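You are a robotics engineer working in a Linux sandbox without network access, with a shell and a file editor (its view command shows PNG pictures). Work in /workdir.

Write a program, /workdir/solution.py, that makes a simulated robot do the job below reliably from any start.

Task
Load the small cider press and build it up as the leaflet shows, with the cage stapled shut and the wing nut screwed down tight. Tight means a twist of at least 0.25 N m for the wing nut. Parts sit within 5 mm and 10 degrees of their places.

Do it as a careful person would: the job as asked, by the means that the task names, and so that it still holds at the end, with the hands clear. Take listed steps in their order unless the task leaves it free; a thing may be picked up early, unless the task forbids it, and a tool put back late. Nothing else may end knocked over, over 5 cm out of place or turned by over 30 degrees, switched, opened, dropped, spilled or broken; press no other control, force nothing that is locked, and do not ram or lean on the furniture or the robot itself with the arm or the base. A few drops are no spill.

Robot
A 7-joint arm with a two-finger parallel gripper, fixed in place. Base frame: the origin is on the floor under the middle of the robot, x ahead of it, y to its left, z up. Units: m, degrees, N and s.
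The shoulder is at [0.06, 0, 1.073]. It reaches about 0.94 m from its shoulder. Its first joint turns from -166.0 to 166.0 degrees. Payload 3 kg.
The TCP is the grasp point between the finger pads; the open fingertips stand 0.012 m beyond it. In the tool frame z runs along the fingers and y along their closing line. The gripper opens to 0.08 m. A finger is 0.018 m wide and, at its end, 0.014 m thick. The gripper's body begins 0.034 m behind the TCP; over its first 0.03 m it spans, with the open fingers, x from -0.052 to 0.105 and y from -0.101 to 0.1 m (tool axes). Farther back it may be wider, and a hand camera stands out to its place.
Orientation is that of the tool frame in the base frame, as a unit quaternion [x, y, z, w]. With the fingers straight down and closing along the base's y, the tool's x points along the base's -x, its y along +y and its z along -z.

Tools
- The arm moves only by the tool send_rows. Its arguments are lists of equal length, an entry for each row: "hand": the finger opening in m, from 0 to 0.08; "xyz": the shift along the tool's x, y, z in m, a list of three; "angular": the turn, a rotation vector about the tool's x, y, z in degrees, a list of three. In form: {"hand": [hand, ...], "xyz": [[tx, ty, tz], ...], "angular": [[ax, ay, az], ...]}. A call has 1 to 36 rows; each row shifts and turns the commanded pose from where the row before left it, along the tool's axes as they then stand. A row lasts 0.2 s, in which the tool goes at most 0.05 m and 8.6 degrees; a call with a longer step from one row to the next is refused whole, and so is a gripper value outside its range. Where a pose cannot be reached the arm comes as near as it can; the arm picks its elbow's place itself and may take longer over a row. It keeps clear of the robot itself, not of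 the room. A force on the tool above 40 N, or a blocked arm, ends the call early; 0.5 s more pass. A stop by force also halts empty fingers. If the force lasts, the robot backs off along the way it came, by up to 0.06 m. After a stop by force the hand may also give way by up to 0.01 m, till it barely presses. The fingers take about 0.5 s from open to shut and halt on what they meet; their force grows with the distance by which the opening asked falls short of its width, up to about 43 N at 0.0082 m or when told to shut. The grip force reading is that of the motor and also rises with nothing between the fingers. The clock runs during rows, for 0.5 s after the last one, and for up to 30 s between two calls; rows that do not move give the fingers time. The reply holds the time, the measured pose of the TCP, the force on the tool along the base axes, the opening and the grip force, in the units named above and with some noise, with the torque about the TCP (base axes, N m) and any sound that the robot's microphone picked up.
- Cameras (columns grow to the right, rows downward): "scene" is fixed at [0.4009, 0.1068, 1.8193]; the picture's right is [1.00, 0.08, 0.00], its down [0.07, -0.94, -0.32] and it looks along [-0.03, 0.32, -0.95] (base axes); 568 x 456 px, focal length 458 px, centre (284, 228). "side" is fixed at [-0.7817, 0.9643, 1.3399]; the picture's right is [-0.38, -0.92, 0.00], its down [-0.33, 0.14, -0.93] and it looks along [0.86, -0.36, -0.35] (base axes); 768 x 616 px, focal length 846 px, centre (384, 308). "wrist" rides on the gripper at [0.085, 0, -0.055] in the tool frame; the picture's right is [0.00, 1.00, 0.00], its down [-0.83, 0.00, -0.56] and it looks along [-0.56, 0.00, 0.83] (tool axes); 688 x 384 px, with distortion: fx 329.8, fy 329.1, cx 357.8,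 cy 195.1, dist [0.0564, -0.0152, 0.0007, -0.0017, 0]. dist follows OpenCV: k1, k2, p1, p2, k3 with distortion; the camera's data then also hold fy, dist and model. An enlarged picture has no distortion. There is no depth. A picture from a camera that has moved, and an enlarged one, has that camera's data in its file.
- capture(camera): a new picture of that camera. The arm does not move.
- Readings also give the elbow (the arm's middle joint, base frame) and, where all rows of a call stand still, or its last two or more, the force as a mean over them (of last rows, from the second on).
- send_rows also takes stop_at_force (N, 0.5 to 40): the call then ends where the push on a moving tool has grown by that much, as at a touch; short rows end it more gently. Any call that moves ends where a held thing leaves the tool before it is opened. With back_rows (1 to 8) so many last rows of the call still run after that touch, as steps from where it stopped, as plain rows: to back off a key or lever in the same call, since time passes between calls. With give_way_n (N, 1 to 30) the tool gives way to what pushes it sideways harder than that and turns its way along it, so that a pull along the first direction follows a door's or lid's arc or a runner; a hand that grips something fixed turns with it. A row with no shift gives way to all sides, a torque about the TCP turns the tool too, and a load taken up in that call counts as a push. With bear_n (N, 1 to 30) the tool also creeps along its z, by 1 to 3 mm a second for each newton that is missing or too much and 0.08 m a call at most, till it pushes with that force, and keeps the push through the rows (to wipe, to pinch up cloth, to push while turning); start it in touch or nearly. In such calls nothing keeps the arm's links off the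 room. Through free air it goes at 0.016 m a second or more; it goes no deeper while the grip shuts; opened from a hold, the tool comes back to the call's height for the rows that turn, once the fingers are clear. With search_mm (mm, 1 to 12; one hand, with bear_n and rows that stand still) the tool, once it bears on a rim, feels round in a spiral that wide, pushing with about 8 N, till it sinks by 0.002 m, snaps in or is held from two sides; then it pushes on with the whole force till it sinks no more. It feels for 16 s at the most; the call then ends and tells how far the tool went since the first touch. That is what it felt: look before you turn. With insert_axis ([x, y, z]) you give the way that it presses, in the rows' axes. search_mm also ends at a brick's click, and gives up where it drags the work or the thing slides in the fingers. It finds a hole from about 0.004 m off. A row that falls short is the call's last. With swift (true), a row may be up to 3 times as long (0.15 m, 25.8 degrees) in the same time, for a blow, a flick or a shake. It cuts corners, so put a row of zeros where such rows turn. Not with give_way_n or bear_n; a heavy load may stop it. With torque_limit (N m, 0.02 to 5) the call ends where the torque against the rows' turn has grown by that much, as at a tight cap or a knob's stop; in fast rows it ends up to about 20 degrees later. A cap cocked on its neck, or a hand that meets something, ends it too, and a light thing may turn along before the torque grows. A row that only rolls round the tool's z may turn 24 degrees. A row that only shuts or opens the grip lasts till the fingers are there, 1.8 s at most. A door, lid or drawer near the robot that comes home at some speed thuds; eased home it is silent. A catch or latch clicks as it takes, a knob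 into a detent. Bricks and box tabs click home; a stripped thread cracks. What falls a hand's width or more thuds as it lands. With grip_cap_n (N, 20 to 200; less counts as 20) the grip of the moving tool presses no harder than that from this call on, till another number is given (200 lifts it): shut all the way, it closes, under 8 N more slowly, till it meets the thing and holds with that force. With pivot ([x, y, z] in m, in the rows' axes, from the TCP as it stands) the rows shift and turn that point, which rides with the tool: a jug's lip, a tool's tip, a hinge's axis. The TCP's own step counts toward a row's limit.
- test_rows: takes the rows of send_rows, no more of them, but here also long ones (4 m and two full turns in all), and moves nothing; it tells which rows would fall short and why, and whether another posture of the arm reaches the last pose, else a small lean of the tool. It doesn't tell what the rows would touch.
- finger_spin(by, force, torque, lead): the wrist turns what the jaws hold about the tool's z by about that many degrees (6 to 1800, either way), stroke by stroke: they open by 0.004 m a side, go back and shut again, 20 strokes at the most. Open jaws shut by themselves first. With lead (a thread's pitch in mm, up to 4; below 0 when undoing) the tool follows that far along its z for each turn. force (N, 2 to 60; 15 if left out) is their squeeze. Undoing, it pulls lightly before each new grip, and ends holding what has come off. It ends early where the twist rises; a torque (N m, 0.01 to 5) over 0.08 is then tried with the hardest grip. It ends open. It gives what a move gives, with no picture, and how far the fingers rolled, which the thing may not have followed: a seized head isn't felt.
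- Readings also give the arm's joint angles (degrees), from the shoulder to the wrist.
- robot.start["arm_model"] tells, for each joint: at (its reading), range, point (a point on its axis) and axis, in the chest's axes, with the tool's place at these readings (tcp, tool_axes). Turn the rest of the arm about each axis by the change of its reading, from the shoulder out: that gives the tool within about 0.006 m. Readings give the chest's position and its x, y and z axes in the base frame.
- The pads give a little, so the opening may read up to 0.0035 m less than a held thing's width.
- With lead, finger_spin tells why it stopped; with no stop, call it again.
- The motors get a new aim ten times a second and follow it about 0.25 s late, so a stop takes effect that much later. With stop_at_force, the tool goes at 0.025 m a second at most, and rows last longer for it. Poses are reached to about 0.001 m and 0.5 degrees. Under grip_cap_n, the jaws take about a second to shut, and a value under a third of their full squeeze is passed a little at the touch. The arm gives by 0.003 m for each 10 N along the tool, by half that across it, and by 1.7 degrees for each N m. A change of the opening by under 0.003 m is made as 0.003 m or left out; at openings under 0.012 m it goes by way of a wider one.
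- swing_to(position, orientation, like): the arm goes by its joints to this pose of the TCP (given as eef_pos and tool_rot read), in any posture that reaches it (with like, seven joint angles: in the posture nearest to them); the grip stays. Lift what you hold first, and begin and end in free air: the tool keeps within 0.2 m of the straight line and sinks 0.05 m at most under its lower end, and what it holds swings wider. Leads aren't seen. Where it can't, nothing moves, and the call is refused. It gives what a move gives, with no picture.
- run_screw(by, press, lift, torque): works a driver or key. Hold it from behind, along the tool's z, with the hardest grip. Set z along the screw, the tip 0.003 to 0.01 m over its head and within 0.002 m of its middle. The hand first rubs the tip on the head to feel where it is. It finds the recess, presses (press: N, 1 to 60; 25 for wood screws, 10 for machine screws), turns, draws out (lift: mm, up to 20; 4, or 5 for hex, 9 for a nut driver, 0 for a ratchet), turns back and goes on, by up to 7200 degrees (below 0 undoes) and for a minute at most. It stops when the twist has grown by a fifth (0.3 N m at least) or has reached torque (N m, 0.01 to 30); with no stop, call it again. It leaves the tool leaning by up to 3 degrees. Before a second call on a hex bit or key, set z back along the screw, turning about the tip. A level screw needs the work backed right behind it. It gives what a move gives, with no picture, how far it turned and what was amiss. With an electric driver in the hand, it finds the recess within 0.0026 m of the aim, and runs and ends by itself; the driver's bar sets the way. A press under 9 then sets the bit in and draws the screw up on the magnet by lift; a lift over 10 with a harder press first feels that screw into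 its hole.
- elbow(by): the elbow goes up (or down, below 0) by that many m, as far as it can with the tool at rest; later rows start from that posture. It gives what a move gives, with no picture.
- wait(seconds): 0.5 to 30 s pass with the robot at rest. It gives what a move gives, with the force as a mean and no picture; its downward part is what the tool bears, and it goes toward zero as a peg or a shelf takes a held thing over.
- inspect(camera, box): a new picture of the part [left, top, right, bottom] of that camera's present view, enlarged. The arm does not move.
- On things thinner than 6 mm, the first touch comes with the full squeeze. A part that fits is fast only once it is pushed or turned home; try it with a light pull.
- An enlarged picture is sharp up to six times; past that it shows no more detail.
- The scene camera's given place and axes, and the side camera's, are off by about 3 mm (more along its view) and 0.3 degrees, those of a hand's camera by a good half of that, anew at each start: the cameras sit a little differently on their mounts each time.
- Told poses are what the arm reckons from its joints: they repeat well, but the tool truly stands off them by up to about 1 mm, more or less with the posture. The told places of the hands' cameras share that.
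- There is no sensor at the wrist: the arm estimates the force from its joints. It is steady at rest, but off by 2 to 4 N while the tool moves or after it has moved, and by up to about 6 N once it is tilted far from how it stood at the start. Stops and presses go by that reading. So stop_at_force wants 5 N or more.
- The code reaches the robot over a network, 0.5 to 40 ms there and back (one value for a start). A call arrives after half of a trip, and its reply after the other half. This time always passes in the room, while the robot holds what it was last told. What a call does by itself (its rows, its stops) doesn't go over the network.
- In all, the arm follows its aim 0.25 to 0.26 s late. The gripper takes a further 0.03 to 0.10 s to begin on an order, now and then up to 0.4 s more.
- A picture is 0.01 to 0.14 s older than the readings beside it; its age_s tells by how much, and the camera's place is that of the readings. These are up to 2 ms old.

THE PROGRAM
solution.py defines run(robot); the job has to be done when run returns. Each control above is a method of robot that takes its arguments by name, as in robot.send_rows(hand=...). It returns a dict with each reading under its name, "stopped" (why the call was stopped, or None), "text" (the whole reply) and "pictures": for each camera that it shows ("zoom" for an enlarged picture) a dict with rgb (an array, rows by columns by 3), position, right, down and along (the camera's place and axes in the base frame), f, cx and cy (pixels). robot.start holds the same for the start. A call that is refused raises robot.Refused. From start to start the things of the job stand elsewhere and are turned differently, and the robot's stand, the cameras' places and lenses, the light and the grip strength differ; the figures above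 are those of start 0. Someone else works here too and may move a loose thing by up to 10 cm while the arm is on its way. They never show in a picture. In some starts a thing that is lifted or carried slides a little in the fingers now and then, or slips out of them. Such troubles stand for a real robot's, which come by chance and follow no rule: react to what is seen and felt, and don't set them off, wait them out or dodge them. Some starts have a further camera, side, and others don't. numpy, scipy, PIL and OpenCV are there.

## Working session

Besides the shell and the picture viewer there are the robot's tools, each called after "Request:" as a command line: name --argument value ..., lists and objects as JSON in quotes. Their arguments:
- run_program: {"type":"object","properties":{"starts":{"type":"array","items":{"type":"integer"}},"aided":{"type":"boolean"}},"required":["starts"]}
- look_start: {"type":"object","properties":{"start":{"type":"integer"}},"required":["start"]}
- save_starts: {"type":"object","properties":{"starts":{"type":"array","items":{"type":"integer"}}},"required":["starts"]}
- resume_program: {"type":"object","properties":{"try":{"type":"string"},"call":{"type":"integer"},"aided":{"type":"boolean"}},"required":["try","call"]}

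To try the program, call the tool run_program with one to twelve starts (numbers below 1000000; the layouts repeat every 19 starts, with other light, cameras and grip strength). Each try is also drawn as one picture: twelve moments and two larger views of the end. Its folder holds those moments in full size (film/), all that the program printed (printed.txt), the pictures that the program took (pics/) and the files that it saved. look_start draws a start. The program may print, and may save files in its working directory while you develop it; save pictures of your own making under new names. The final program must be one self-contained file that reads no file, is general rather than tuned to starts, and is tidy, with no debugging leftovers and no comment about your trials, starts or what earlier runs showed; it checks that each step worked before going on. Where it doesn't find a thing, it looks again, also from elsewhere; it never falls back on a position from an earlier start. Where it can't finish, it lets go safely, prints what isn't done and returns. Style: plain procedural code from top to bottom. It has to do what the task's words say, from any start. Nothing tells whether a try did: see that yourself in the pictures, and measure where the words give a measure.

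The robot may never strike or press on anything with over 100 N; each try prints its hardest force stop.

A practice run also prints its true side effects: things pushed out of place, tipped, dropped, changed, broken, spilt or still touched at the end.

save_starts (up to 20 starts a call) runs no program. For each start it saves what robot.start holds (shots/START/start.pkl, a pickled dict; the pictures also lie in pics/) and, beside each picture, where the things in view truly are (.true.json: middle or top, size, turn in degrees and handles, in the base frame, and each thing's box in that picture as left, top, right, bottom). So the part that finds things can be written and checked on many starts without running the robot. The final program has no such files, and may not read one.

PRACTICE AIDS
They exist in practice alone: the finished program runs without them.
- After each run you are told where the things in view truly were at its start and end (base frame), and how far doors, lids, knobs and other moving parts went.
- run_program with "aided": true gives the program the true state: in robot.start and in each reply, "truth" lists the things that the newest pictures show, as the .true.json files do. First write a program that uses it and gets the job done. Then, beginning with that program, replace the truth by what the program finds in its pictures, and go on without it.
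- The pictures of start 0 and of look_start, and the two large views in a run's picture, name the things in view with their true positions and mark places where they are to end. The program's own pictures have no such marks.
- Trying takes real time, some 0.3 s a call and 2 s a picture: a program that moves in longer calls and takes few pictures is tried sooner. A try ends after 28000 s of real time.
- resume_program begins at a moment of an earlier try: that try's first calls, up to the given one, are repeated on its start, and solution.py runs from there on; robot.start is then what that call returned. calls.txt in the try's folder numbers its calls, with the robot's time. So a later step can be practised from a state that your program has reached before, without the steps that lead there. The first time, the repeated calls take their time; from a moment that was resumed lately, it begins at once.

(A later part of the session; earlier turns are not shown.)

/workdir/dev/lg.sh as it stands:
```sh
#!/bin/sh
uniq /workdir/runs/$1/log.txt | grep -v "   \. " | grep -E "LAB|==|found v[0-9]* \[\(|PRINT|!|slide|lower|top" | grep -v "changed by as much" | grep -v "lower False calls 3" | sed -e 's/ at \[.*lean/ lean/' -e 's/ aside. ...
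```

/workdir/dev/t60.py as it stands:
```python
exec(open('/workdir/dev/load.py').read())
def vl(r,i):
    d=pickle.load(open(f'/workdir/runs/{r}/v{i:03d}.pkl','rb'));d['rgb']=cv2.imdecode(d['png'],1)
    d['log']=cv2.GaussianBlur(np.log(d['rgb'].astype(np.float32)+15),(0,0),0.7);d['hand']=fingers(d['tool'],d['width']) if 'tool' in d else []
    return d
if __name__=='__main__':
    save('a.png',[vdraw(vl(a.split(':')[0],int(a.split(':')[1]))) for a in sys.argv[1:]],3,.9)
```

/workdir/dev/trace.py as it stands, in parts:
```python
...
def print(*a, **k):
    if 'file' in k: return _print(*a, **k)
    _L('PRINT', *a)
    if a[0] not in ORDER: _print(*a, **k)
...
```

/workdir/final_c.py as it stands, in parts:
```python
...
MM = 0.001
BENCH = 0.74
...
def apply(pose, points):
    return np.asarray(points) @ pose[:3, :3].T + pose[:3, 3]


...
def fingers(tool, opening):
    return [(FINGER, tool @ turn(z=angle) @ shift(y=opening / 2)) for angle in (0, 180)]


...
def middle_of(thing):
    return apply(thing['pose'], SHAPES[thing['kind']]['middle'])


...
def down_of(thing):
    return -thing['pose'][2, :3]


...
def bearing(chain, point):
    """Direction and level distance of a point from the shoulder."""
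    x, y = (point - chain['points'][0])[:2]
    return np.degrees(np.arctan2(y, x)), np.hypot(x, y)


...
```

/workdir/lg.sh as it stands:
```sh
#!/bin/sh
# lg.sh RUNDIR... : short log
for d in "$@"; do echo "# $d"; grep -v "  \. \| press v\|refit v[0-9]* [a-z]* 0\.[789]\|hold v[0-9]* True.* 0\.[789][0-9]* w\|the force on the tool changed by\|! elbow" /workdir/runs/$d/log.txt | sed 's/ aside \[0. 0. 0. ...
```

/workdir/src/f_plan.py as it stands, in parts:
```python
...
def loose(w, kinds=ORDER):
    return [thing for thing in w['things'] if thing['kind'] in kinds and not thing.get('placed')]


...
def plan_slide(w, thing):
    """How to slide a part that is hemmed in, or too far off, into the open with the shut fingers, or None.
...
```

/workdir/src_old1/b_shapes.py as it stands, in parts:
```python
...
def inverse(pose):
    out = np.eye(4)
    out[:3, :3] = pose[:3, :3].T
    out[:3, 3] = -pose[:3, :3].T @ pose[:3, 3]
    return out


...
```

View /workdir/a.png

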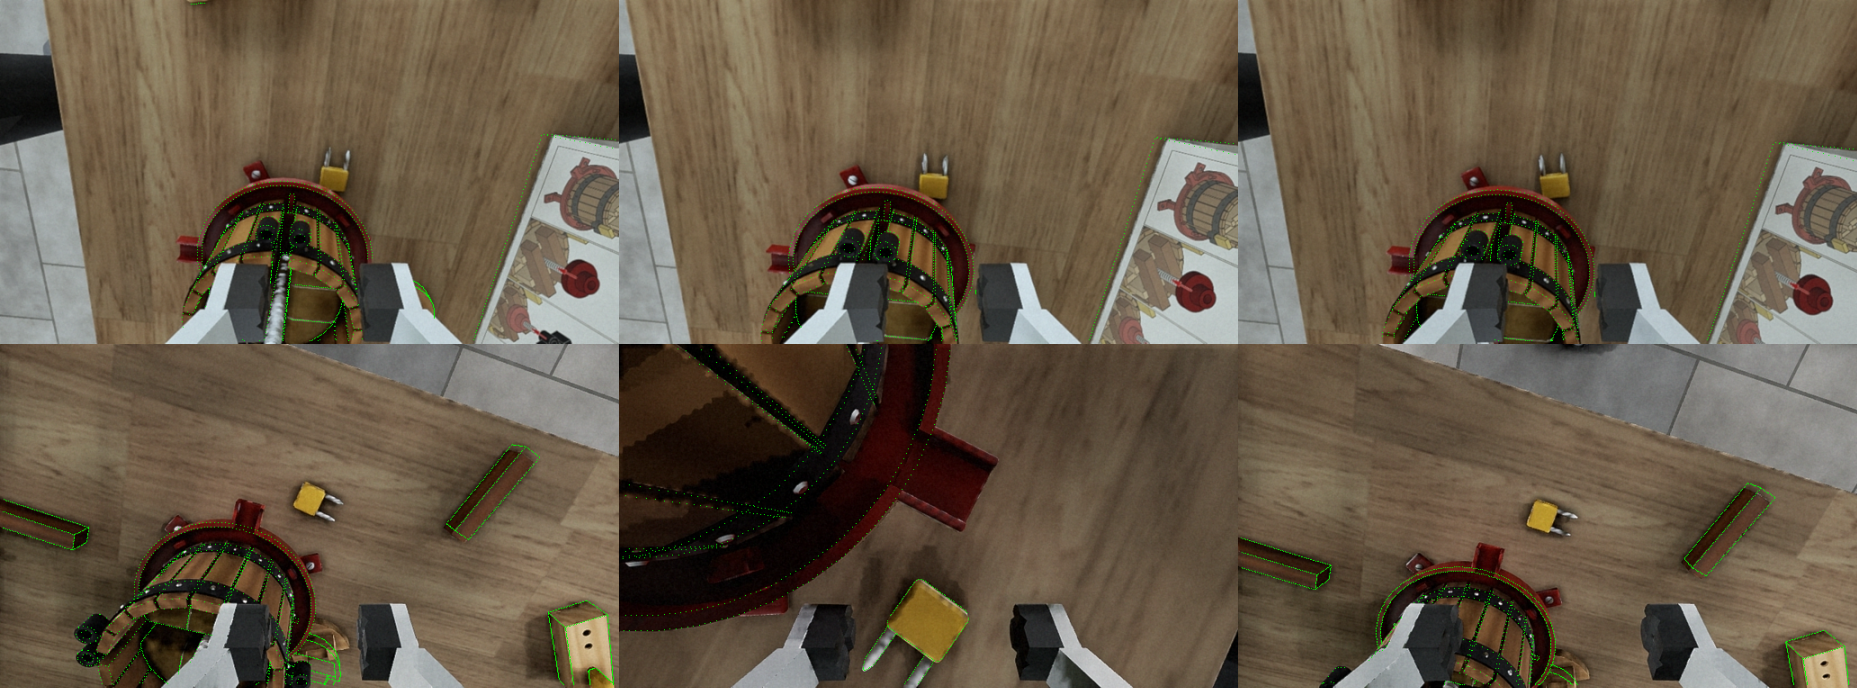

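```bash
cd /workdir && sed -n '/^\[208 413s\] == pick/,/^\[224 /p' runs/075_start12/log.txt | cut -c1-190 | head -30; cat dev/load.py; ls runs/075_start3/w*.pkl runs/075_start12/w*.pkl | head -80 | tr '\n' ' '
```

```text
[208 413s] == pick staple [0.303, 0.459, 0.745] at [-10.   0.  15.] lean 38 skew (35, 0) cost 17.3 aside [0. 0. 0.] t 338.6
[209 417s]   . 14 rows err [-1.9 -0.9 -0.8] 0.3 z 84.4 F [ 0.3  2.5 -0.4] M [-0.25  0.02 -0.42] w 0.0299 q [ 61  23   8 130 -65  47 -39]
[210 418s]   . 1 rows err [-1.9 -0.9 -0.4] 0.3 z 84.8 F [-0.53  2.68 -0.99] M [-0.27 -0.03 -0.49] w 0.0539 q [ 61  23   8 130 -65  47 -39]
[211 419s] refit v40 staple 0.95 [-0.  -0.5  0. ] [ 0.2 -0.   0. ]
[212 420s]   . 10 rows err [-0.9 -0.2 -0.8] 0.5 z 42.4 F [0.7 1.7 2.6] M [-0.04  0.29 -0.13] w 0.0539 q [ 62  29   7 128 -69  45 -34]
[213 421s] refit v41 staple 0.93 [-0.  -0.1 -0.4] [-0. -0. -0.]
[214 423s]   . 6 rows err [-0.8  0.1 -0.1] 0.4 z 15.1 F [0.3 2.4 5. ] M [-0.13  0.11 -0.29] w 0.0539 q [ 64  33   5 126 -71  44 -32]
[215 423s]   . 2 rows err [-0.6 -0.  -0.1] 0.2 z 15.1 F [-0.4  4.7  5.7] M [-0.25  0.12 -0.36] w 0.0539 q [ 63  33   5 126 -70  44 -32]
[216 424s]   . 2 rows err [-0.4  0.3 -0.1] 0.2 z 15.1 F [-2.3  3.6  6. ] M [-0.26  0.12 -0.34] w 0.0541 q [ 63  33   5 125 -70  44 -32]
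[217 426s]   . 1 rows err [ 0.1 -0.1  0.1] 0.3 z 15.3 F [-1.33  3.02  5.58] M [-0.11 -0.08 -0.27] w 0.0354 q [ 63  33   5 126 -71  44 -32]
[218 427s]   . 1 rows err [0.1 0.7 0. ] 0.3 z 15.2 F [0.28 4.04 4.23] M [-0.16 -0.06 -0.36] w 0.0541 q [ 63  33   5 125 -70  44 -32]
[219 428s]   . 5 rows err [ 0.7 -0.7 -0.7] 0.3 z 39.5 F [-1.7  1.3 -0.3] M [-0.17 -0.24 -0.18] w 0.0546 q [ 63  30   6 127 -69  44 -34]
[220 428s]   . 3 rows err [ 0.4 -0.5 -1.3] 0.3 z 83.9 F [-0.9  1.4  0.1] M [-0.13 -0.02 -0.5 ] w 0.0546 q [ 62  23   8 130 -64  46 -40]
[220 428s] == look round ['staple'] t 357.2
[221 429s]   . 5 rows err [ 0.9 -0.6 -1. ] 0.2 z 109.2 F [-2.1  1.3  0. ] M [-0.15  0.1  -0.26] w 0.0546 q [ 61  19   8 131 -62  48 -42]
[222 430s]   . 3 rows err [ 0.8 -0.6 -1. ] 0.3 z 159.0 F [0.  2.2 0.5] M [-0.13  0.1  -0.25] w 0.0546 q [ 60  13  10 132 -57  50 -49]
[223 432s]   . 15 rows err [ 1.3 -0.5 -0.8] 0.1 z 212.6 F [ 0.4  0.3 -0.2] M [-0.04  0.13 -0.25] w 0.0546 q [ 53   7   9 126  -1  62   1]
[224 433s] refit v42 staple 0 [0. 0. 0.] [ 0.  0. -0.]
import glob,sys,pickle,json
for _f in sorted(glob.glob('/workdir/src/*.py')): exec(compile(open(_f).read(),_f,'exec'))
NAMES={'pulp bundle':('bundle',31),'cage half':('cage',34.4),'cage staple':('staple',0),'half-moon board':('board',31),'press block':('block',0),'pressure plate':('plate',0),'wing nut':('nut',0),'staple block':('holder',0)}
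def from_truth(t):
    k,o=NAMES[t['name']]
    return dict(kind=k,pose=shift(t['centre'][0],t['centre'][1],t['foot_top_z'][0]+(0.021 if k=='staple' else 0))@turn(z=t['yaw'])@shift(y=-o*MM))
def truth(s):
    T={}
    for c in ['scene','wrist','side']:
        for t in json.load(open(f'/workdir/shots/{s}/pics/000_{c}.true.json'))['things']:T[(t['name'],tuple(t['centre']))]=t
    L=[from_truth(t) for t in T.values() if t['name']!='staple block']
    st=[t for t in L if t['kind']=='staple'];h=between(st[0]['pose'],st[1]['pose'],.5);h[2,3]=.74
    return L+[dict(kind='holder',pose=h)]
def start(s): return pickle.load(open(f'/workdir/shots/{s}/start.pkl','rb'))
def views(s):
    f=sorted(glob.glob(f'/workdir/runs/*_start{s}/views.pkl'))[-1];d=pickle.load(open(f,'rb'))
    for v in d['V'].values(): v['log']=cv2.GaussianBlur(np.log(v['rgb'].astype(np.float32)+15),(0,0),0.7)
    return d
def save(name,ims,cols=3,scale=1):
    from PIL import Image
    ims=[cv2.resize(i,None,fx=scale,fy=scale,interpolation=cv2.INTER_AREA) if scale!=1 else i for i in ims]
    H=max(i.shape[0] for i in ims);W=max(i.shape[1] for i in ims);R=-(-len(ims)//cols);o=np.zeros((R*H,cols*W,3),np.uint8)
    for k,i in enumerate(ims):o[k//cols*H:k//cols*H+i.shape[0],k%cols*W:k%cols*W+i.shape[1]]=i
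    Image.fromarray(o).save('/workdir/'+name)
def draw(view,bodies,im=None,col=(0,255,0),k=1,r=0):
    im=cv2.resize(view['rgb'],None,fx=k,fy=k,interpolation=cv2.INTER_CUBIC) if im is None else im
    for sh,p in bodies:
        px=seen_edges(view,sh,p,most=2000)[1]*k
        for x,y in px.astype(int): im[y:y+1+(k>1),x:x+1+(k>1)]=col
    return im
def world(s):
    FX=pickle.load(open('/workdir/dev/fixed.pkl','rb'))[s];st=start(s)
    P=dict(kind='press',pose=pickle.load(open('/workdir/dev/press.pkl','rb'))[s])
    w=dict(edge=.238,chain=arm_chain(st),held=None,grasps={},press=P,things=[P,dict(kind='leaflet',pose=FX['leaflet'])]+truth(s),opening=.08)
    w['bench']=cv2.convexHull(np.vstack([apply(t['pose'],SHAPES[t['kind']]['corners'])[:,:2] for t in w['things']]).astype(np.float32))
    read_arm(w,st);w['aim']=w['tool'];return w
def vload(run,i):
    d=pickle.load(open(sorted(glob.glob(f'/workdir/runs/{run}*/v{i:03d}.pkl'),key=len)[0],'rb'));d['rgb']=cv2.imdecode(d['png'],1)
    d['log']=cv2.GaussianBlur(np.log(d['rgb'].astype(np.float32)+15),(0,0),0.7);d['hand']=fingers(d['tool'],d['width']) if 'tool' in d else []
    return d
def vbodies(v): return [(SHAPES[t['kind']],v['tool']@t['in_hand'] if i in v['held'] else t['pose']) for i,t in enumerate(v['things'])]
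def vdraw(v,k=1):
    im=cv2.resize(v['rgb'],None,fx=k,fy=k,interpolation=cv2.INTER_CUBIC);B=vbodies(v)
    for i,(sh,p) in enumerate(B):
        for x,y in (seen_edges(v,sh,p,B[:i]+B[i+1:]+v['hand'],most=900)[1]*k).astype(int): im[y,x]=(0,255,0)
    return im
def show(run,ids,cols=3,over=True,k=1): save('a.png',[vdraw(vload(run,i),k) if over else vload(run,i)['rgb'] for i in ids],cols)
runs/075_start12/w028.pkl runs/075_start12/w051.pkl runs/075_start12/w055.pkl runs/075_start12/w075.pkl runs/075_start12/w095.pkl runs/075_start12/w110.pkl runs/075_start12/w116.pkl runs/075_start12/w147.pkl runs/075_start12/w153.pkl runs/075_start12/w177.pkl runs/075_start12/w193.pkl runs/075_start12/w196.pkl runs/075_start12/w204.pkl runs/075_start12/w208.pkl runs/075_start12/w220.pkl runs/075_start12/w224.pkl runs/075_start12/w234.pkl runs/075_start12/w238.pkl runs/075_start12/w244.pkl runs/075_start12/w248.pkl runs/075_start12/w260.pkl runs/075_start12/w264.pkl runs/075_start12/w275.pkl runs/075_start12/w279.pkl runs/075_start12/w290.pkl runs/075_start12/w294.pkl runs/075_start12/w304.pkl runs/075_start12/w308.pkl runs/075_start12/w320.pkl runs/075_start12/w324.pkl runs/075_start12/w335.pkl runs/075_start12/w339.pkl runs/075_start12/w351.pkl runs/075_start12/w355.pkl runs/075_start12/w367.pkl runs/075_start12/w371.pkl runs/075_start12/w383.pkl runs/075_start12/w387.pkl runs/075_start12/w399.pkl runs/075_start12/w403.pkl runs/075_start12/w415.pkl runs/075_start12/w419.pkl runs/075_start12/w430.pkl runs/075_start12/w434.pkl runs/075_start12/w444.pkl runs/075_start12/w448.pkl runs/075_start12/w456.pkl runs/075_start12/w460.pkl runs/075_start3/w030.pkl runs/075_start3/w053.pkl runs/075_start3/w074.pkl runs/075_start3/w091.pkl runs/075_start3/w094.pkl runs/075_start3/w115.pkl runs/075_start3/w136.pkl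 runs/075_start3/w162.pkl runs/075_start3/w177.pkl runs/075_start3/w180.pkl runs/075_start3/w187.pkl runs/075_start3/w191.pkl runs/075_start3/w198.pkl runs/075_start3/w207.pkl runs/075_start3/w217.pkl runs/075_start3/w227.pkl runs/075_start3/w237.pkl runs/075_start3/w249.pkl runs/075_start3/w260.pkl runs/075_start3/w272.pkl runs/075_start3/w283.pkl runs/075_start3/w295.pkl runs/075_start3/w306.pkl runs/075_start3/w316.pkl runs/075_start3/w326.pkl runs/075_start3/w337.pkl runs/075_start3/w348.pkl runs/075_start3/w358.pkl runs/075_start3/w368.pkl runs/075_start3/w379.pkl runs/075_start3/w390.pkl runs/075_start3/w398.pkl 
```

```bash
cd /workdir && export OMP_NUM_THREADS=1 OPENBLAS_NUM_THREADS=1 && cat > dev/t70.py <<'E'
exec(open('/workdir/dev/load.py').read())
np.set_printoptions(precision=1,suppress=True,linewidth=200)
for f in ('075_start3/w198','075_start3/w390','075_start3/w180','075_start12/w196'):
    w=pickle.load(open(f'/workdir/runs/{f}.pkl','rb'));w['grasps']={}
    t=[t for t in loose(w,['staple']) if t.get('fell')][0]
    print(f,'in press frame',apply(inverse(w['press']['pose']),middle_of(t))/MM,'down',down_of(t),'z axis (press)',(inverse(w['press']['pose'])@t['pose'])[:3,2], 'bearing',bearing(w['chain'],middle_of(t)))
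    s=plan_slide(w,t)
    tips=np.vstack([apply(p,sh['corners']) for sh,p in fingers(s[0],0)]);tips=tips[tips[:,2]<tips[:,2].min()+.0003]
    print(' tips in staple',apply(inverse(t['pose']),tips)/MM,'z',(tips[0,2]-BENCH)/MM,'tool z',(s[0][2,3]-BENCH)/MM,'way in staple',s[1]@t['pose'][:3,:3]/MM)
E
python3 dev/t70.py; sed -n '/^\[180 /,/^\[187 /p;/^\[390 /,/^\[398 /p' runs/075_start3/log.txt | grep -E "  \. |slide" | cut -c1-150;  sed -n '/^\[196 /,/^\[204 /p' runs/075_start12/log.txt | grep -E "  \. |slide" | cut -c1-150
```

```text
075_start3/w198 in press frame [-86.5  40.8   5. ] down [ 1. -0. -0.] z axis (press) [ 1. -0.  0.] bearing (np.float64(52.5949581557369), np.float64(0.6025723717619177))
 tips in staple [[ -4.4   8.7 -17.8]
 [ -4.4  16.5  -5.5]
 [ -4.4   8.7 -17.8]
 [ -4.4   1.  -30. ]] z 9.373085707935713 tool z 23.113916292908264 way in staple [ -0.   49.3 -93.8]
075_start3/w390 in press frame [-85.3  34.9   5. ] down [ 1. -0. -0.] z axis (press) [1.  0.3 0. ] bearing (np.float64(52.55720283655211), np.float64(0.5966120969238784))
 tips in staple [[ -4.7   8.7 -18.3]
 [ -4.7  -5.3 -22.1]
 [ -4.4   7.8 -15.1]
 [ -4.4  -6.2 -19. ]
 [ -4.7   8.7 -18.3]
 [ -4.7  22.7 -14.4]
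 [ -4.4   7.8 -15.1]
 [ -4.4  21.8 -11.3]] z 9.66095611823281 tool z 22.876675703665803 way in staple [ -0.   22.7 -82.9]
075_start3/w180 in press frame [-120.7  -21.8    5. ] down [1. 0. 0.] z axis (press) [1. 0. 0.] bearing (np.float64(57.00343915555282), np.float64(0.5465756229946084))
 tips in staple [[ -7.3   3.5  -5.5]
 [ -7.3  -8.7 -13.2]
 [ -7.    1.8  -2.7]
 [ -7.  -10.5 -10.5]
 [ -7.3   3.5  -5.5]
 [ -7.3  15.8   2.3]
 [ -7.    1.8  -2.7]
 [ -7.   14.    5.1]] z 12.283482899279052 tool z 25.499202484712047 way in staple [ -0.  111.7 -58.3]
075_start12/w196 in press frame [-59.2 -95.4  14. ] down [0. 1. 0.] z axis (press) [1. 0. 0.] bearing (np.float64(61.599704979324805), np.float64(0.5341438929477711))
 tips in staple [[  0.9 -14.7 -13.8]
 [  8.7 -14.7  -1.5]
 [ -1.8 -14.4 -12.1]
 [  5.9 -14.4   0.2]
 [  0.9 -14.7 -13.8]
 [ -6.8 -14.7 -26. ]
 [ -1.8 -14.4 -12.1]
 [ -9.5 -14.4 -24.3]] z 28.651559534387804 tool z 41.8672791198208 way in staple [ 72.8  -0.  -45.8]
[180 316s] == slide staple [0.358, 0.458, 0.745] t 271.1
[180 327s] slide (array([ 33., 122.,   0.]), True, 'tilt', 40)
[181 331s]   . 9 rows err [ 0.1  0.5 -0.2] 0.3 z 115.3 F [-2.3  0.4  0.7] M [-0.06 -0.28  0.  ] w 0.03 q [ 70  36  -6 100 -22  78 -28]
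[182 332s]   . 1 rows err [ 0.   0.4 -0.2] 0.3 z 115.3 F [-2.24  0.24  0.66] M [-0.04 -0.28  0.01] w 0.0 q [ 70  36  -6 101 -22  77 -28]
[183 334s]   . 15 rows err [ 0.  -0.3 -0.4] 0.3 z 29.1 F [-2.3 -0.1 -0.9] M [-0.07 -0.28 -0.15] w 0.0 q [ 71  45  -6  98 -21  70 -26]
[184 335s]   . 6 rows err [-0.1  0.2 -0.5] 0.3 z 18.0 F [-1.6  0.  -0.7] M [-0.13 -0.31 -0.04] w 0.0 q [ 70  47  -6  98 -21  70 -26]
[185 335s]   . 5 rows err [-0.2  0.1 -0.5] 0.3 z 43.0 F [-0.9  1.  -1.8] M [-0.23 -0.32 -0.16] w 0.0 q [ 70  44  -6  99 -22  71 -26]
[186 336s]   . 4 rows err [-0.1 -0.1 -0.7] 0.3 z 107.8 F [-1.3  0.3 -1.9] M [-0.32 -0.2  -0.26] w 0.0 q [ 70  36  -6 101 -22  77 -28]
[187 337s]   . 1 rows err [-0.1 -0.1 -0.6] 0.3 z 107.9 F [-1.46  0.42 -1.62] M [-0.33 -0.22 -0.25] w 0.03 q [ 70  36  -6 101 -22  77 -28]
[390 787s] == slide staple [0.423, 0.473, 0.745] t 811.6
[390 794s] slide (array([-61.,  61.,   0.]), True, 'tilt', 40)
[391 804s]   . 25 rows err [-0.   0.5  0.3] 0.5 z 113.2 F [-1.3  1.4 -0.8] M [-0.13 -0.35 -0.24] w 0.03 q [ 58  35   6 103 -46  66 -42]
[392 805s]   . 1 rows err [-0.3  0.3  0.2] 0.3 z 113.1 F [-1.05  0.55 -1.02] M [-0.13 -0.3  -0.19] w 0.0 q [ 58  35   6 103 -46  66 -43]
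[393 807s]   . 15 rows err [-0.6  0.6 -0.2] 0.3 z 26.7 F [ 0.3 -0.1  0.2] M [-0.08 -0.05 -0.28] w 0.0 q [ 59  45   5 100 -49  61 -38]
[394 809s]   . 6 rows err [-0.5  1.1  3.1] 0.3 z 19.0 F [0.1 0.3 1.5] M [-0.15 -0.11 -0.29] w 0.0 q [ 59  46   5  99 -49  61 -37]
[395 812s]   . 19 rows err [-1.5  0.2 -0.8] 0.1 z 16.2 F [ 0.  -0.5  0. ] M [-0.08 -0.22 -0.21] w 0.0 q [ 65  52   8  90 -46  68 -36]
[396 813s]   . 5 rows err [-1.3  0.1 -0.4] 0.1 z 41.6 F [-0.9 -0.5 -1.9] M [-0.15 -0.42 -0.16] w 0.0 q [ 64  48   8  91 -45  70 -37]
[397 814s]   . 4 rows err [-0.5 -0.1 -0.1] 0.1 z 106.9 F [ 0.5  0.  -0.8] M [-0.16 -0.17 -0.31] w 0.0 q [ 64  41  10  94 -43  73 -40]
[398 815s]   . 1 rows err [-0.4 -0.1 -0.3] 0.5 z 106.7 F [ 0.34  0.35 -0.69] M [-0.22 -0.14 -0.3 ] w 0.03 q [ 64  41  10  93 -43  74 -40]
[196 383s] == slide staple [0.314, 0.47, 0.754] t 306.6
[196 387s] slide (array([-83., -22.,   0.]), True, 'tilt', 40)
[197 394s]   . 19 rows err [-0.1  0.3  0.6] 0.4 z 132.5 F [0.4 1.7 0.6] M [-0.36  0.1  -0.25] w 0.0299 q [ 57  15   9 135 -87  32 -52]
[198 394s]   . 1 rows err [0.2 0.2 0.7] 0.2 z 132.6 F [0.   2.06 0.6 ] M [-0.32  0.11 -0.34] w 0.0 q [ 57  15  10 135 -87  32 -52]
[199 397s]   . 15 rows err [0.9 0.2 0.6] 0.2 z 46.5 F [0.1 1.9 1.8] M [-0.08  0.17 -0.39] w 0.0 q [ 60  28   6 129 -99  33 -37]
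[200 399s]   . 6 rows err [0.7 0.9 6.4] 0.2 z 41.3 F [1.2 1.9 2. ] M [-0.11  0.35 -0.3 ] w 0.0 q [  60   29    6  129 -100   33  -37]
[201 402s]   . 19 rows err [-0.9 -1.  -0.6] 0.0 z 38.7 F [1.  2.5 1.3] M [-0.41  0.22 -0.31] w 0.0 q [ 65  25  11 137 -97  38 -30]
[202 403s]   . 5 rows err [-1.  -1.3 -0.3] 0.0 z 64.0 F [-0.2  0.6 -1.5] M [-0.12 -0.11 -0.21] w 0.0 q [ 64  21  12 138 -94  38 -34]
[203 404s]   . 4 rows err [-1.2 -1.8 -0.7] 0.1 z 128.6 F [ 0.6  2.1 -1.2] M [-0.08 -0.04 -0.32] w 0.0 q [ 63  10  14 143 -83  37 -45]
[204 405s]   . 1 rows err [-1.4 -1.4 -0.7] 0.0 z 128.6 F [-0.08  1.32 -1.16] M [ 0.01 -0.03 -0.3 ] w 0.0299 q [ 63  10  14 142 -83  37 -45]
```

```bash
cd /workdir && dev/lg.sh 075_start4 | sed -n '/LAB drop/,$p' | tail -60 | cut -c1-130
```

```text
[296 616s] == pick board [0.449, 0.559, 0.758] lean 17 skew (0, 0) cost 3.6
[308 639s] LAB drop board row 16 of 24 from press 99 height 160
[309 640s]   ! send_rows {} ['heard: thud, thud']
[311 641s] == look round ['board']
[314 660s] found v69 [('board', [0.456, 0.672, 0.76], 78, None)]
[316 670s] == pick board [0.457, 0.671, 0.76] lean -31 skew (0, 0) cost 5.0
[329 687s] == bench [0.39 0.63]
[347 712s] == look round ['board']
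[350 717s] found v75 [('board', [0.408, 0.6, 0.76], 40, None)]
[350 718s] == pick board [0.408, 0.6, 0.76] lean -9 skew (0, 0) cost 3.1
[364 736s] == bench [0.32 0.59]
[375 754s] == look round ['board']
[380 762s] found v80 [('board', [0.306, 0.604, 0.758], 42, None)]
[380 765s] == pick board [0.306, 0.604, 0.758] lean 24 skew (0, 0) cost 3.3
[397 796s] PRINT board True [0.2 0.3 0. ] 0.2
[397 799s] == pick block [0.209, 0.454, 0.75] lean 9 skew (0, 0) cost 1.1
[409 818s] LAB drop block row 12 of 15 from press 71 height 178
[412 820s] == look round ['block']
[415 823s] found v89 [('block', [0.467, 0.582, 0.75], 129, None)]
[445 880s] found v95 [('block', [0.349, 0.539, 0.75], 131, None)]
[472 961s] == pick block [0.378, 0.452, 0.886] lean 0 skew (0, 0) cost 0.8
[476 972s] == pick block [0.383, 0.458, 0.9] lean 0 skew (0, 0) cost 0.9
[483 996s] == pick block [0.383, 0.456, 0.898] lean 0 skew (0, 0) cost 0.8
[487 1000s] == pick block [0.371, 0.447, 0.898] lean 0 skew (0, 0) cost 0.8
[491 1007s] == pick block [0.383, 0.457, 0.902] lean 0 skew (0, 0) cost 0.8
[495 1028s] == pick block [0.382, 0.456, 0.902] lean 0 skew (0, 0) cost 0.8
[499 1033s] == pick block [0.37, 0.447, 0.902] lean 0 skew (0, 0) cost 0.8
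[511 1053s] == look round ['block']
[514 1055s] found v116 [('block', [0.41, 0.521, 0.788], 141, None)]
[520 1071s] found v119 [('block', [0.382, 0.514, 0.788], 138, None)]
[526 1088s] == pick block [0.41, 0.515, 0.792] lean 60 skew (0, 0) cost 4.7
[530 1102s] == look round ['block']
[533 1107s] found v123 [('block', [0.334, 0.434, 0.788], 133, None)]
[535 1111s] == pick block [0.313, 0.45, 0.788] lean 60 skew (0, 0) cost 0.9
[539 1118s] == look round ['block']
[544 1131s] found v127 [('block', [0.319, 0.484, 0.75], 132, None)]
[572 1176s] found v132 [('block', [0.336, 0.549, 0.75], 131, None)]
[599 1254s] == pick block [0.371, 0.461, 0.88] lean 0 skew (0, 0) cost 1.5
[603 1266s] == pick block [0.375, 0.464, 0.895] lean 0 skew (0, 0) cost 0.8
[614 1280s] == pick block [0.376, 0.463, 0.893] lean -38 skew (0, 0) cost 4.7
[618 1287s] == pick block [0.372, 0.46, 0.885] lean 9 skew (0, 0) cost 5.5
[627 1301s]   ! send_rows {'grip_cap_n': 200} ['stopped in row 1: the force on the tool passed its limit at 40 N (the readings are
[630 1306s] == look round ['block']
[633 1311s] found v150 [('block', [0.414, 0.521, 0.75], 134, None)]
[633 1313s] == pick block [0.414, 0.521, 0.75] lean 31 skew (0, 0) cost 2.2
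[637 1318s] == look round ['block']
[641 1323s] found v152 [('block', [0.41, 0.518, 0.75], 132, None)]
[649 1340s] found v155 [('block', [0.215, 0.429, 0.75], 131, None)]
[678 1382s] found v160 [('block', [0.34, 0.549, 0.75], 132, None)]
[709 1494s] == pick block [0.371, 0.461, 0.88] lean 0 skew (0, 0) cost 0.8
[713 1502s] == pick block [0.378, 0.464, 0.895] lean 0 skew (0, 0) cost 0.8
[725 1516s] == pick block [0.378, 0.463, 0.892] lean -38 skew (0, 0) cost 4.8
[729 1526s] == pick block [0.373, 0.459, 0.885] lean -9 skew (0, 0) cost 6.9
[739 1541s] == bench [0.21 0.48]
[752 1561s] == look round ['block']
[755 1565s] found v182 [('block', [0.195, 0.439, 0.788], 144, None)]
[761 1577s] found v185 [('block', [0.218, 0.471, 0.75], 145, None)]
[763 1582s] == pick block [0.215, 0.473, 0.75] lean 9 skew (0, 0) cost 0.9
[789 1621s] PRINT block True [ 0.3 -0.9 -0. ] -3.2
[789 1621s] PRINT Not done: a block is not in its place. Still to be fitted: block, plate, nut.
```

```bash
cd /workdir && dev/lg.sh 075_start15 | sed -n '/pick nut/,$p' | head -70 | cut -c1-130
```

```text
[889 1580s] == pick nut [0.683, 0.21, 0.755] lean 0 skew (0, 0) cost 0.0
[903 1603s] LAB drop nut row 18 of 20 from press 3 height 246
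[906 1605s] == look round ['nut']
[909 1609s] found v187 [('nut', [0.553, 0.53, 0.753], -137, None)]
[919 1633s] found v190 [('nut', [0.243, 0.554, 0.753], -17, None)]
[919 1634s] == pick nut [0.243, 0.554, 0.753] lean 38 skew (0, 0) cost 3.1
[925 1645s] == look round ['nut']
[951 1691s] found v195 [('nut', [0.228, 0.171, 0.755], 131, None)]
[955 1707s] found v197 [('nut', [0.459, 0.576, 0.755], 87, None)]
[966 1727s] found v200 [('nut', [0.181, 0.118, 0.753], 89, None)]
[972 1742s] found v203 [('nut', [0.303, 0.044, 0.753], 165, None)]
[993 1827s] found v208 [('nut', [0.048, 0.305, 0.753], 141, None)]
[1032 1885s] found v218 [('nut', [0.226, 0.178, 0.755], -34, None)]
[1040 1915s] found v221 [('nut', [0.506, 0.217, 0.753], 128, None)]
[1040 1916s] == pick nut [0.506, 0.217, 0.753] lean -17 skew (0, 0) cost 3.8
[1048 1926s] == look round ['nut']
[1054 1937s] found v224 [('nut', [0.292, 0.091, 0.753], -169, None)]
[1072 1968s] found v227 [('nut', [0.232, 0.171, 0.755], 139, None)]
[1076 1983s] found v229 [('nut', [0.468, 0.59, 0.753], -107, None)]
[1086 1998s]   ! send_rows {} ['stopped in row 7: the force on the tool passed its limit at 43 N (the readings are from after the 
[1088 2007s] found v232 [('nut', [0.201, 0.124, 0.753], 144, None)]
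[1119 2066s] found v240 [('nut', [0.047, 0.309, 0.753], 2, None)]
[1161 2123s] found v250 [('nut', [0.228, 0.172, 0.755], 129, None)]
[1169 2158s] found v253 [('nut', [0.177, 0.229, 0.753], 57, None)]
[1178 2194s] found v255 [('nut', [0.155, 0.208, 0.755], -43, None)]
[1193 2230s] found v259 [('nut', [0.253, 0.036, 0.755], 40, None)]
[1209 2282s] found v263 [('nut', [-0.045, 0.35, 0.753], 178, None)]
[1219 2301s] == pick nut [-0.044, 0.341, 0.753] lean 38 skew (0, 0) cost 0.5
[1220 2304s]   ! send_rows {} ["out of reach, approached as far as the arm can: row 4 (row 4: the arm can't take that pose from th
[1221 2304s]   ! send_rows {} ["out of reach, approached as far as the arm can: row 1 (row 1: the arm can't take that pose from th
[1226 2321s] == pick nut [-0.031, 0.298, 0.753] lean 45 skew (0, 0) cost 3.4
[1227 2323s]   ! send_rows {} ["out of reach, approached as far as the arm can: row 2 (row 2: the arm would meet the robot's body;
[1232 2328s]   ! send_rows {} ["out of reach, approached as far as the arm can: row 1 (row 1: the arm would meet the robot's body;
[1233 2330s]   ! send_rows {} ["out of reach, approached as far as the arm can: row 1 (row 1: the arm would meet the robot's body;
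[1234 2331s] == pick nut [-0.031, 0.298, 0.753] lean 38 skew (0, 0) cost 3.4
[1235 2334s]   ! send_rows {} ["out of reach, approached as far as the arm can: row 1 (row 1: the arm would meet the robot's body;
[1236 2336s]   ! send_rows {} ["out of reach, approached as far as the arm can: row 1 (row 1: the arm would meet the robot's body;
[1237 2338s]   ! send_rows {} ["out of reach, approached as far as the arm can: row 1 (row 1: the arm would meet the robot's body;
[1238 2340s] == pick nut [-0.031, 0.298, 0.753] lean 31 skew (0, 0) cost 3.4
[1239 2342s]   ! send_rows {} ["out of reach, approached as far as the arm can: row 1 (row 1: the arm would meet the robot's body;
[1240 2344s]   ! send_rows {} ["out of reach, approached as far as the arm can: row 1 (row 1: the arm would meet the robot's body;
[1241 2347s]   ! send_rows {} ["out of reach, approached as far as the arm can: row 1 (row 1: the arm would meet the robot's body;
[1242 2348s] == pick nut [-0.031, 0.298, 0.753] lean -31 skew (0, 0) cost 3.4
[1252 2369s] == pick nut [-0.159, 0.196, 0.753] lean 24 skew (0, -8) cost 5.1
[1253 2374s] == pick nut [-0.159, 0.196, 0.753] lean 17 skew (0, 0) cost 5.1
[1256 2383s]   ! send_rows {} ["out of reach, approached as far as the arm can: row 1 (row 1: the arm would meet the robot's body;
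[1262 2386s]   ! send_rows {} ["out of reach, approached as far as the arm can: row 1 (row 1: the arm would meet the robot's body;
[1264 2387s]   ! send_rows {} ["out of reach, approached as far as the arm can: row 1 (row 1: the arm would meet the robot's body;
[1270 2390s]   ! send_rows {} ["out of reach, approached as far as the arm can: row 1 (row 1: the arm would meet the robot's body;
[1272 2391s]   ! send_rows {} ["out of reach, approached as far as the arm can: row 1 (row 1: the arm would meet the robot's body;
[1278 2395s] == pick nut [-0.159, 0.196, 0.753] lean 24 skew (0, 0) cost 5.5
[1279 2396s]   ! send_rows {} ["out of reach, approached as far as the arm can: row 1 (row 1: the arm would meet the robot's body;
[1281 2397s]   ! send_rows {} ["out of reach, approached as far as the arm can: row 1 (row 1: the arm would meet the robot's body;
[1287 2400s]   ! send_rows {} ["out of reach, approached as far as the arm can: row 1 (row 1: the arm would meet the robot's body;
[1289 2401s]   ! send_rows {} ["out of reach, approached as far as the arm can: row 1 (row 1: the arm would meet the robot's body;
[1295 2404s]   ! send_rows {} ["out of reach, approached as far as the arm can: row 1 (row 1: the arm would meet the robot's body;
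[1297 2405s]   ! send_rows {} ["out of reach, approached as far as the arm can: row 1 (row 1: the arm would meet the robot's body;
[1303 2409s] == pick nut [-0.159, 0.196, 0.753] lean 24 skew (0, 0) cost 6.1
[1304 2411s]   ! send_rows {} ["out of reach, approached as far as the arm can: row 1 (row 1: the arm would meet the robot's body;
[1306 2411s]   ! send_rows {} ["out of reach, approached as far as the arm can: row 1 (row 1: the arm would meet the robot's body;
[1308 2412s]   ! send_rows {} ["out of reach, approached as far as the arm can: row 1 (row 1: the arm would meet the robot's body;
[1310 2413s]   ! send_rows {} ["out of reach, approached as far as the arm can: row 1 (row 1: the arm would meet the robot's body;
[1312 2414s]   ! send_rows {} ["out of reach, approached as far as the arm can: row 1 (row 1: the arm would meet the robot's body;
[1314 2415s]   ! send_rows {} ["out of reach, approached as far as the arm can: row 1 (row 1: the arm would meet the robot's body;
[1316 2416s] == pick nut [-0.159, 0.196, 0.753] lean 31 skew (0, 0) cost 6.3
[1317 2418s]   ! send_rows {} ["out of reach, approached as far as the arm can: row 1 (row 1: the arm would meet the robot's body;
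[1319 2419s]   ! send_rows {} ["out of reach, approached as far as the arm can: row 1 (row 1: the arm would meet the robot's body;
[1321 2420s]   ! send_rows {} ["out of reach, approached as far as the arm can: row 1 (row 1: the arm would meet the robot's body;
[1323 2420s]   ! send_rows {} ["out of reach, approached as far as the arm can: row 1 (row 1: the arm would meet the robot's body;
[1325 2422s]   ! send_rows {} ["out of reach, approached as far as the arm can: row 1 (row 1: the arm would meet the robot's body;
```

```bash
cd /workdir && export OMP_NUM_THREADS=1 OPENBLAS_NUM_THREADS=1 && sed -n '/^\[1076 /,/^\[1089 /p' runs/075_start15/log.txt | grep -v refit | cut -c1-170; sed -n '/^\[903 /,/^\[919 /p' runs/075_start15/log.txt | grep -v "  \. " | cut -c1-120; python3 dev/t60.py 075_start15:187 075_start15:188 075_start15:190 075_start15:195 075_start15:229 075_start15:230
```

```text
[1076 1983s] found v229 [('nut', [0.468, 0.59, 0.753], -107, None)]
[1077 1986s]   . 12 rows err [-0.9  0.9 -0. ] 0.3 z 221.3 F [-1.   0.4 -1.8] M [ 0.09 -0.12 -0.04] w 0.0723 q [ 33  41  32  81 -39  68 -70]
[1080 1988s]   . elbow [ 33  41  32  81 -39  68 -70] [ 56  37   0  82 -16  63 -81] [-0.4 -0.4  0.3] [-0.3 -0.1 -0.1]
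[1082 1993s]   . 23 rows err [-0.3  0.9 -0.2] 0.2 z 221.1 F [-1.6 -1.9  1. ] M [ 0.35 -0.06 -0.03] w 0.0723 q [ 67  38 -16  81  28  65  76]
[1084 1994s]   . elbow [ 67  38 -16  81  28  65  76] [55 37 -1 82 17 63 81] [-0.2  0.2  0.5] [ 0.1 -0.1 -0.1]
[1086 1998s]   ! send_rows {} ['stopped in row 7: the force on the tool passed its limit at 43 N (the readings are from after the stop)']
[1086 1998s]   . 16 rows err [119.7 215.8  12.5] 47.4 z 220.9 F [-3.7 -0.3  0.3] M [ 0.32 -0.01 -0.27] w 0.0653 q [ 50   8   4 124  13  57  40]
[1086 1998s] travel failed [ 49.7   8.3   3.9 124.   13.   56.6  39.8] [-232.8   34.7  -75.3] [-13.3  -1.6  45.4]
[1087 2000s]   . 14 rows err [1.5 1.3 0.5] 0.2 z 208.9 F [-1.9  0.   1. ] M [ 0.18 -0.12  0.07] w 0.0716 q [ 51 -29   3 166 -10  56 -33]
[1088 2007s] found v232 [('nut', [0.201, 0.124, 0.753], 144, None)]
[1089 2014s]   . 28 rows err [1.9 1.6 0.4] 0.1 z 350.4 F [ 0.2  0.6 -0.6] M [0.06 0.22 0.05] w 0.0716 q [ 57 -47 -22 154 -15  69 -94]
[903 1603s] LAB drop nut row 18 of 20 from press 3 height 246
[905 1604s] travel failed [ 39.8  -0.6   9.8 133.4   0.7  46.8  63.6] [  0.4  -2.1 -16.7] [-0.4  0.3  0. ]
[905 1604s] lower False calls 3
[906 1605s] == look round ['nut'] t 1320.1
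[909 1609s] found v187 [('nut', [0.553, 0.53, 0.753], -137, None)]
[913 1614s] refit v188 nut 0 [ 0. -0. -0.] [-0. -0. -0.]
[913 1614s] refit v188 nut 0 [ 0. -0. -0.] [-0. -0. -0.]
[917 1621s] refit v189 nut 0 [ 0. -0. -0.] [-0. -0. -0.]
[917 1621s] refit v189 nut 0 [ 0. -0. -0.] [-0. -0. -0.]
[919 1633s] found v190 [('nut', [0.243, 0.554, 0.753], -17, None)]
```

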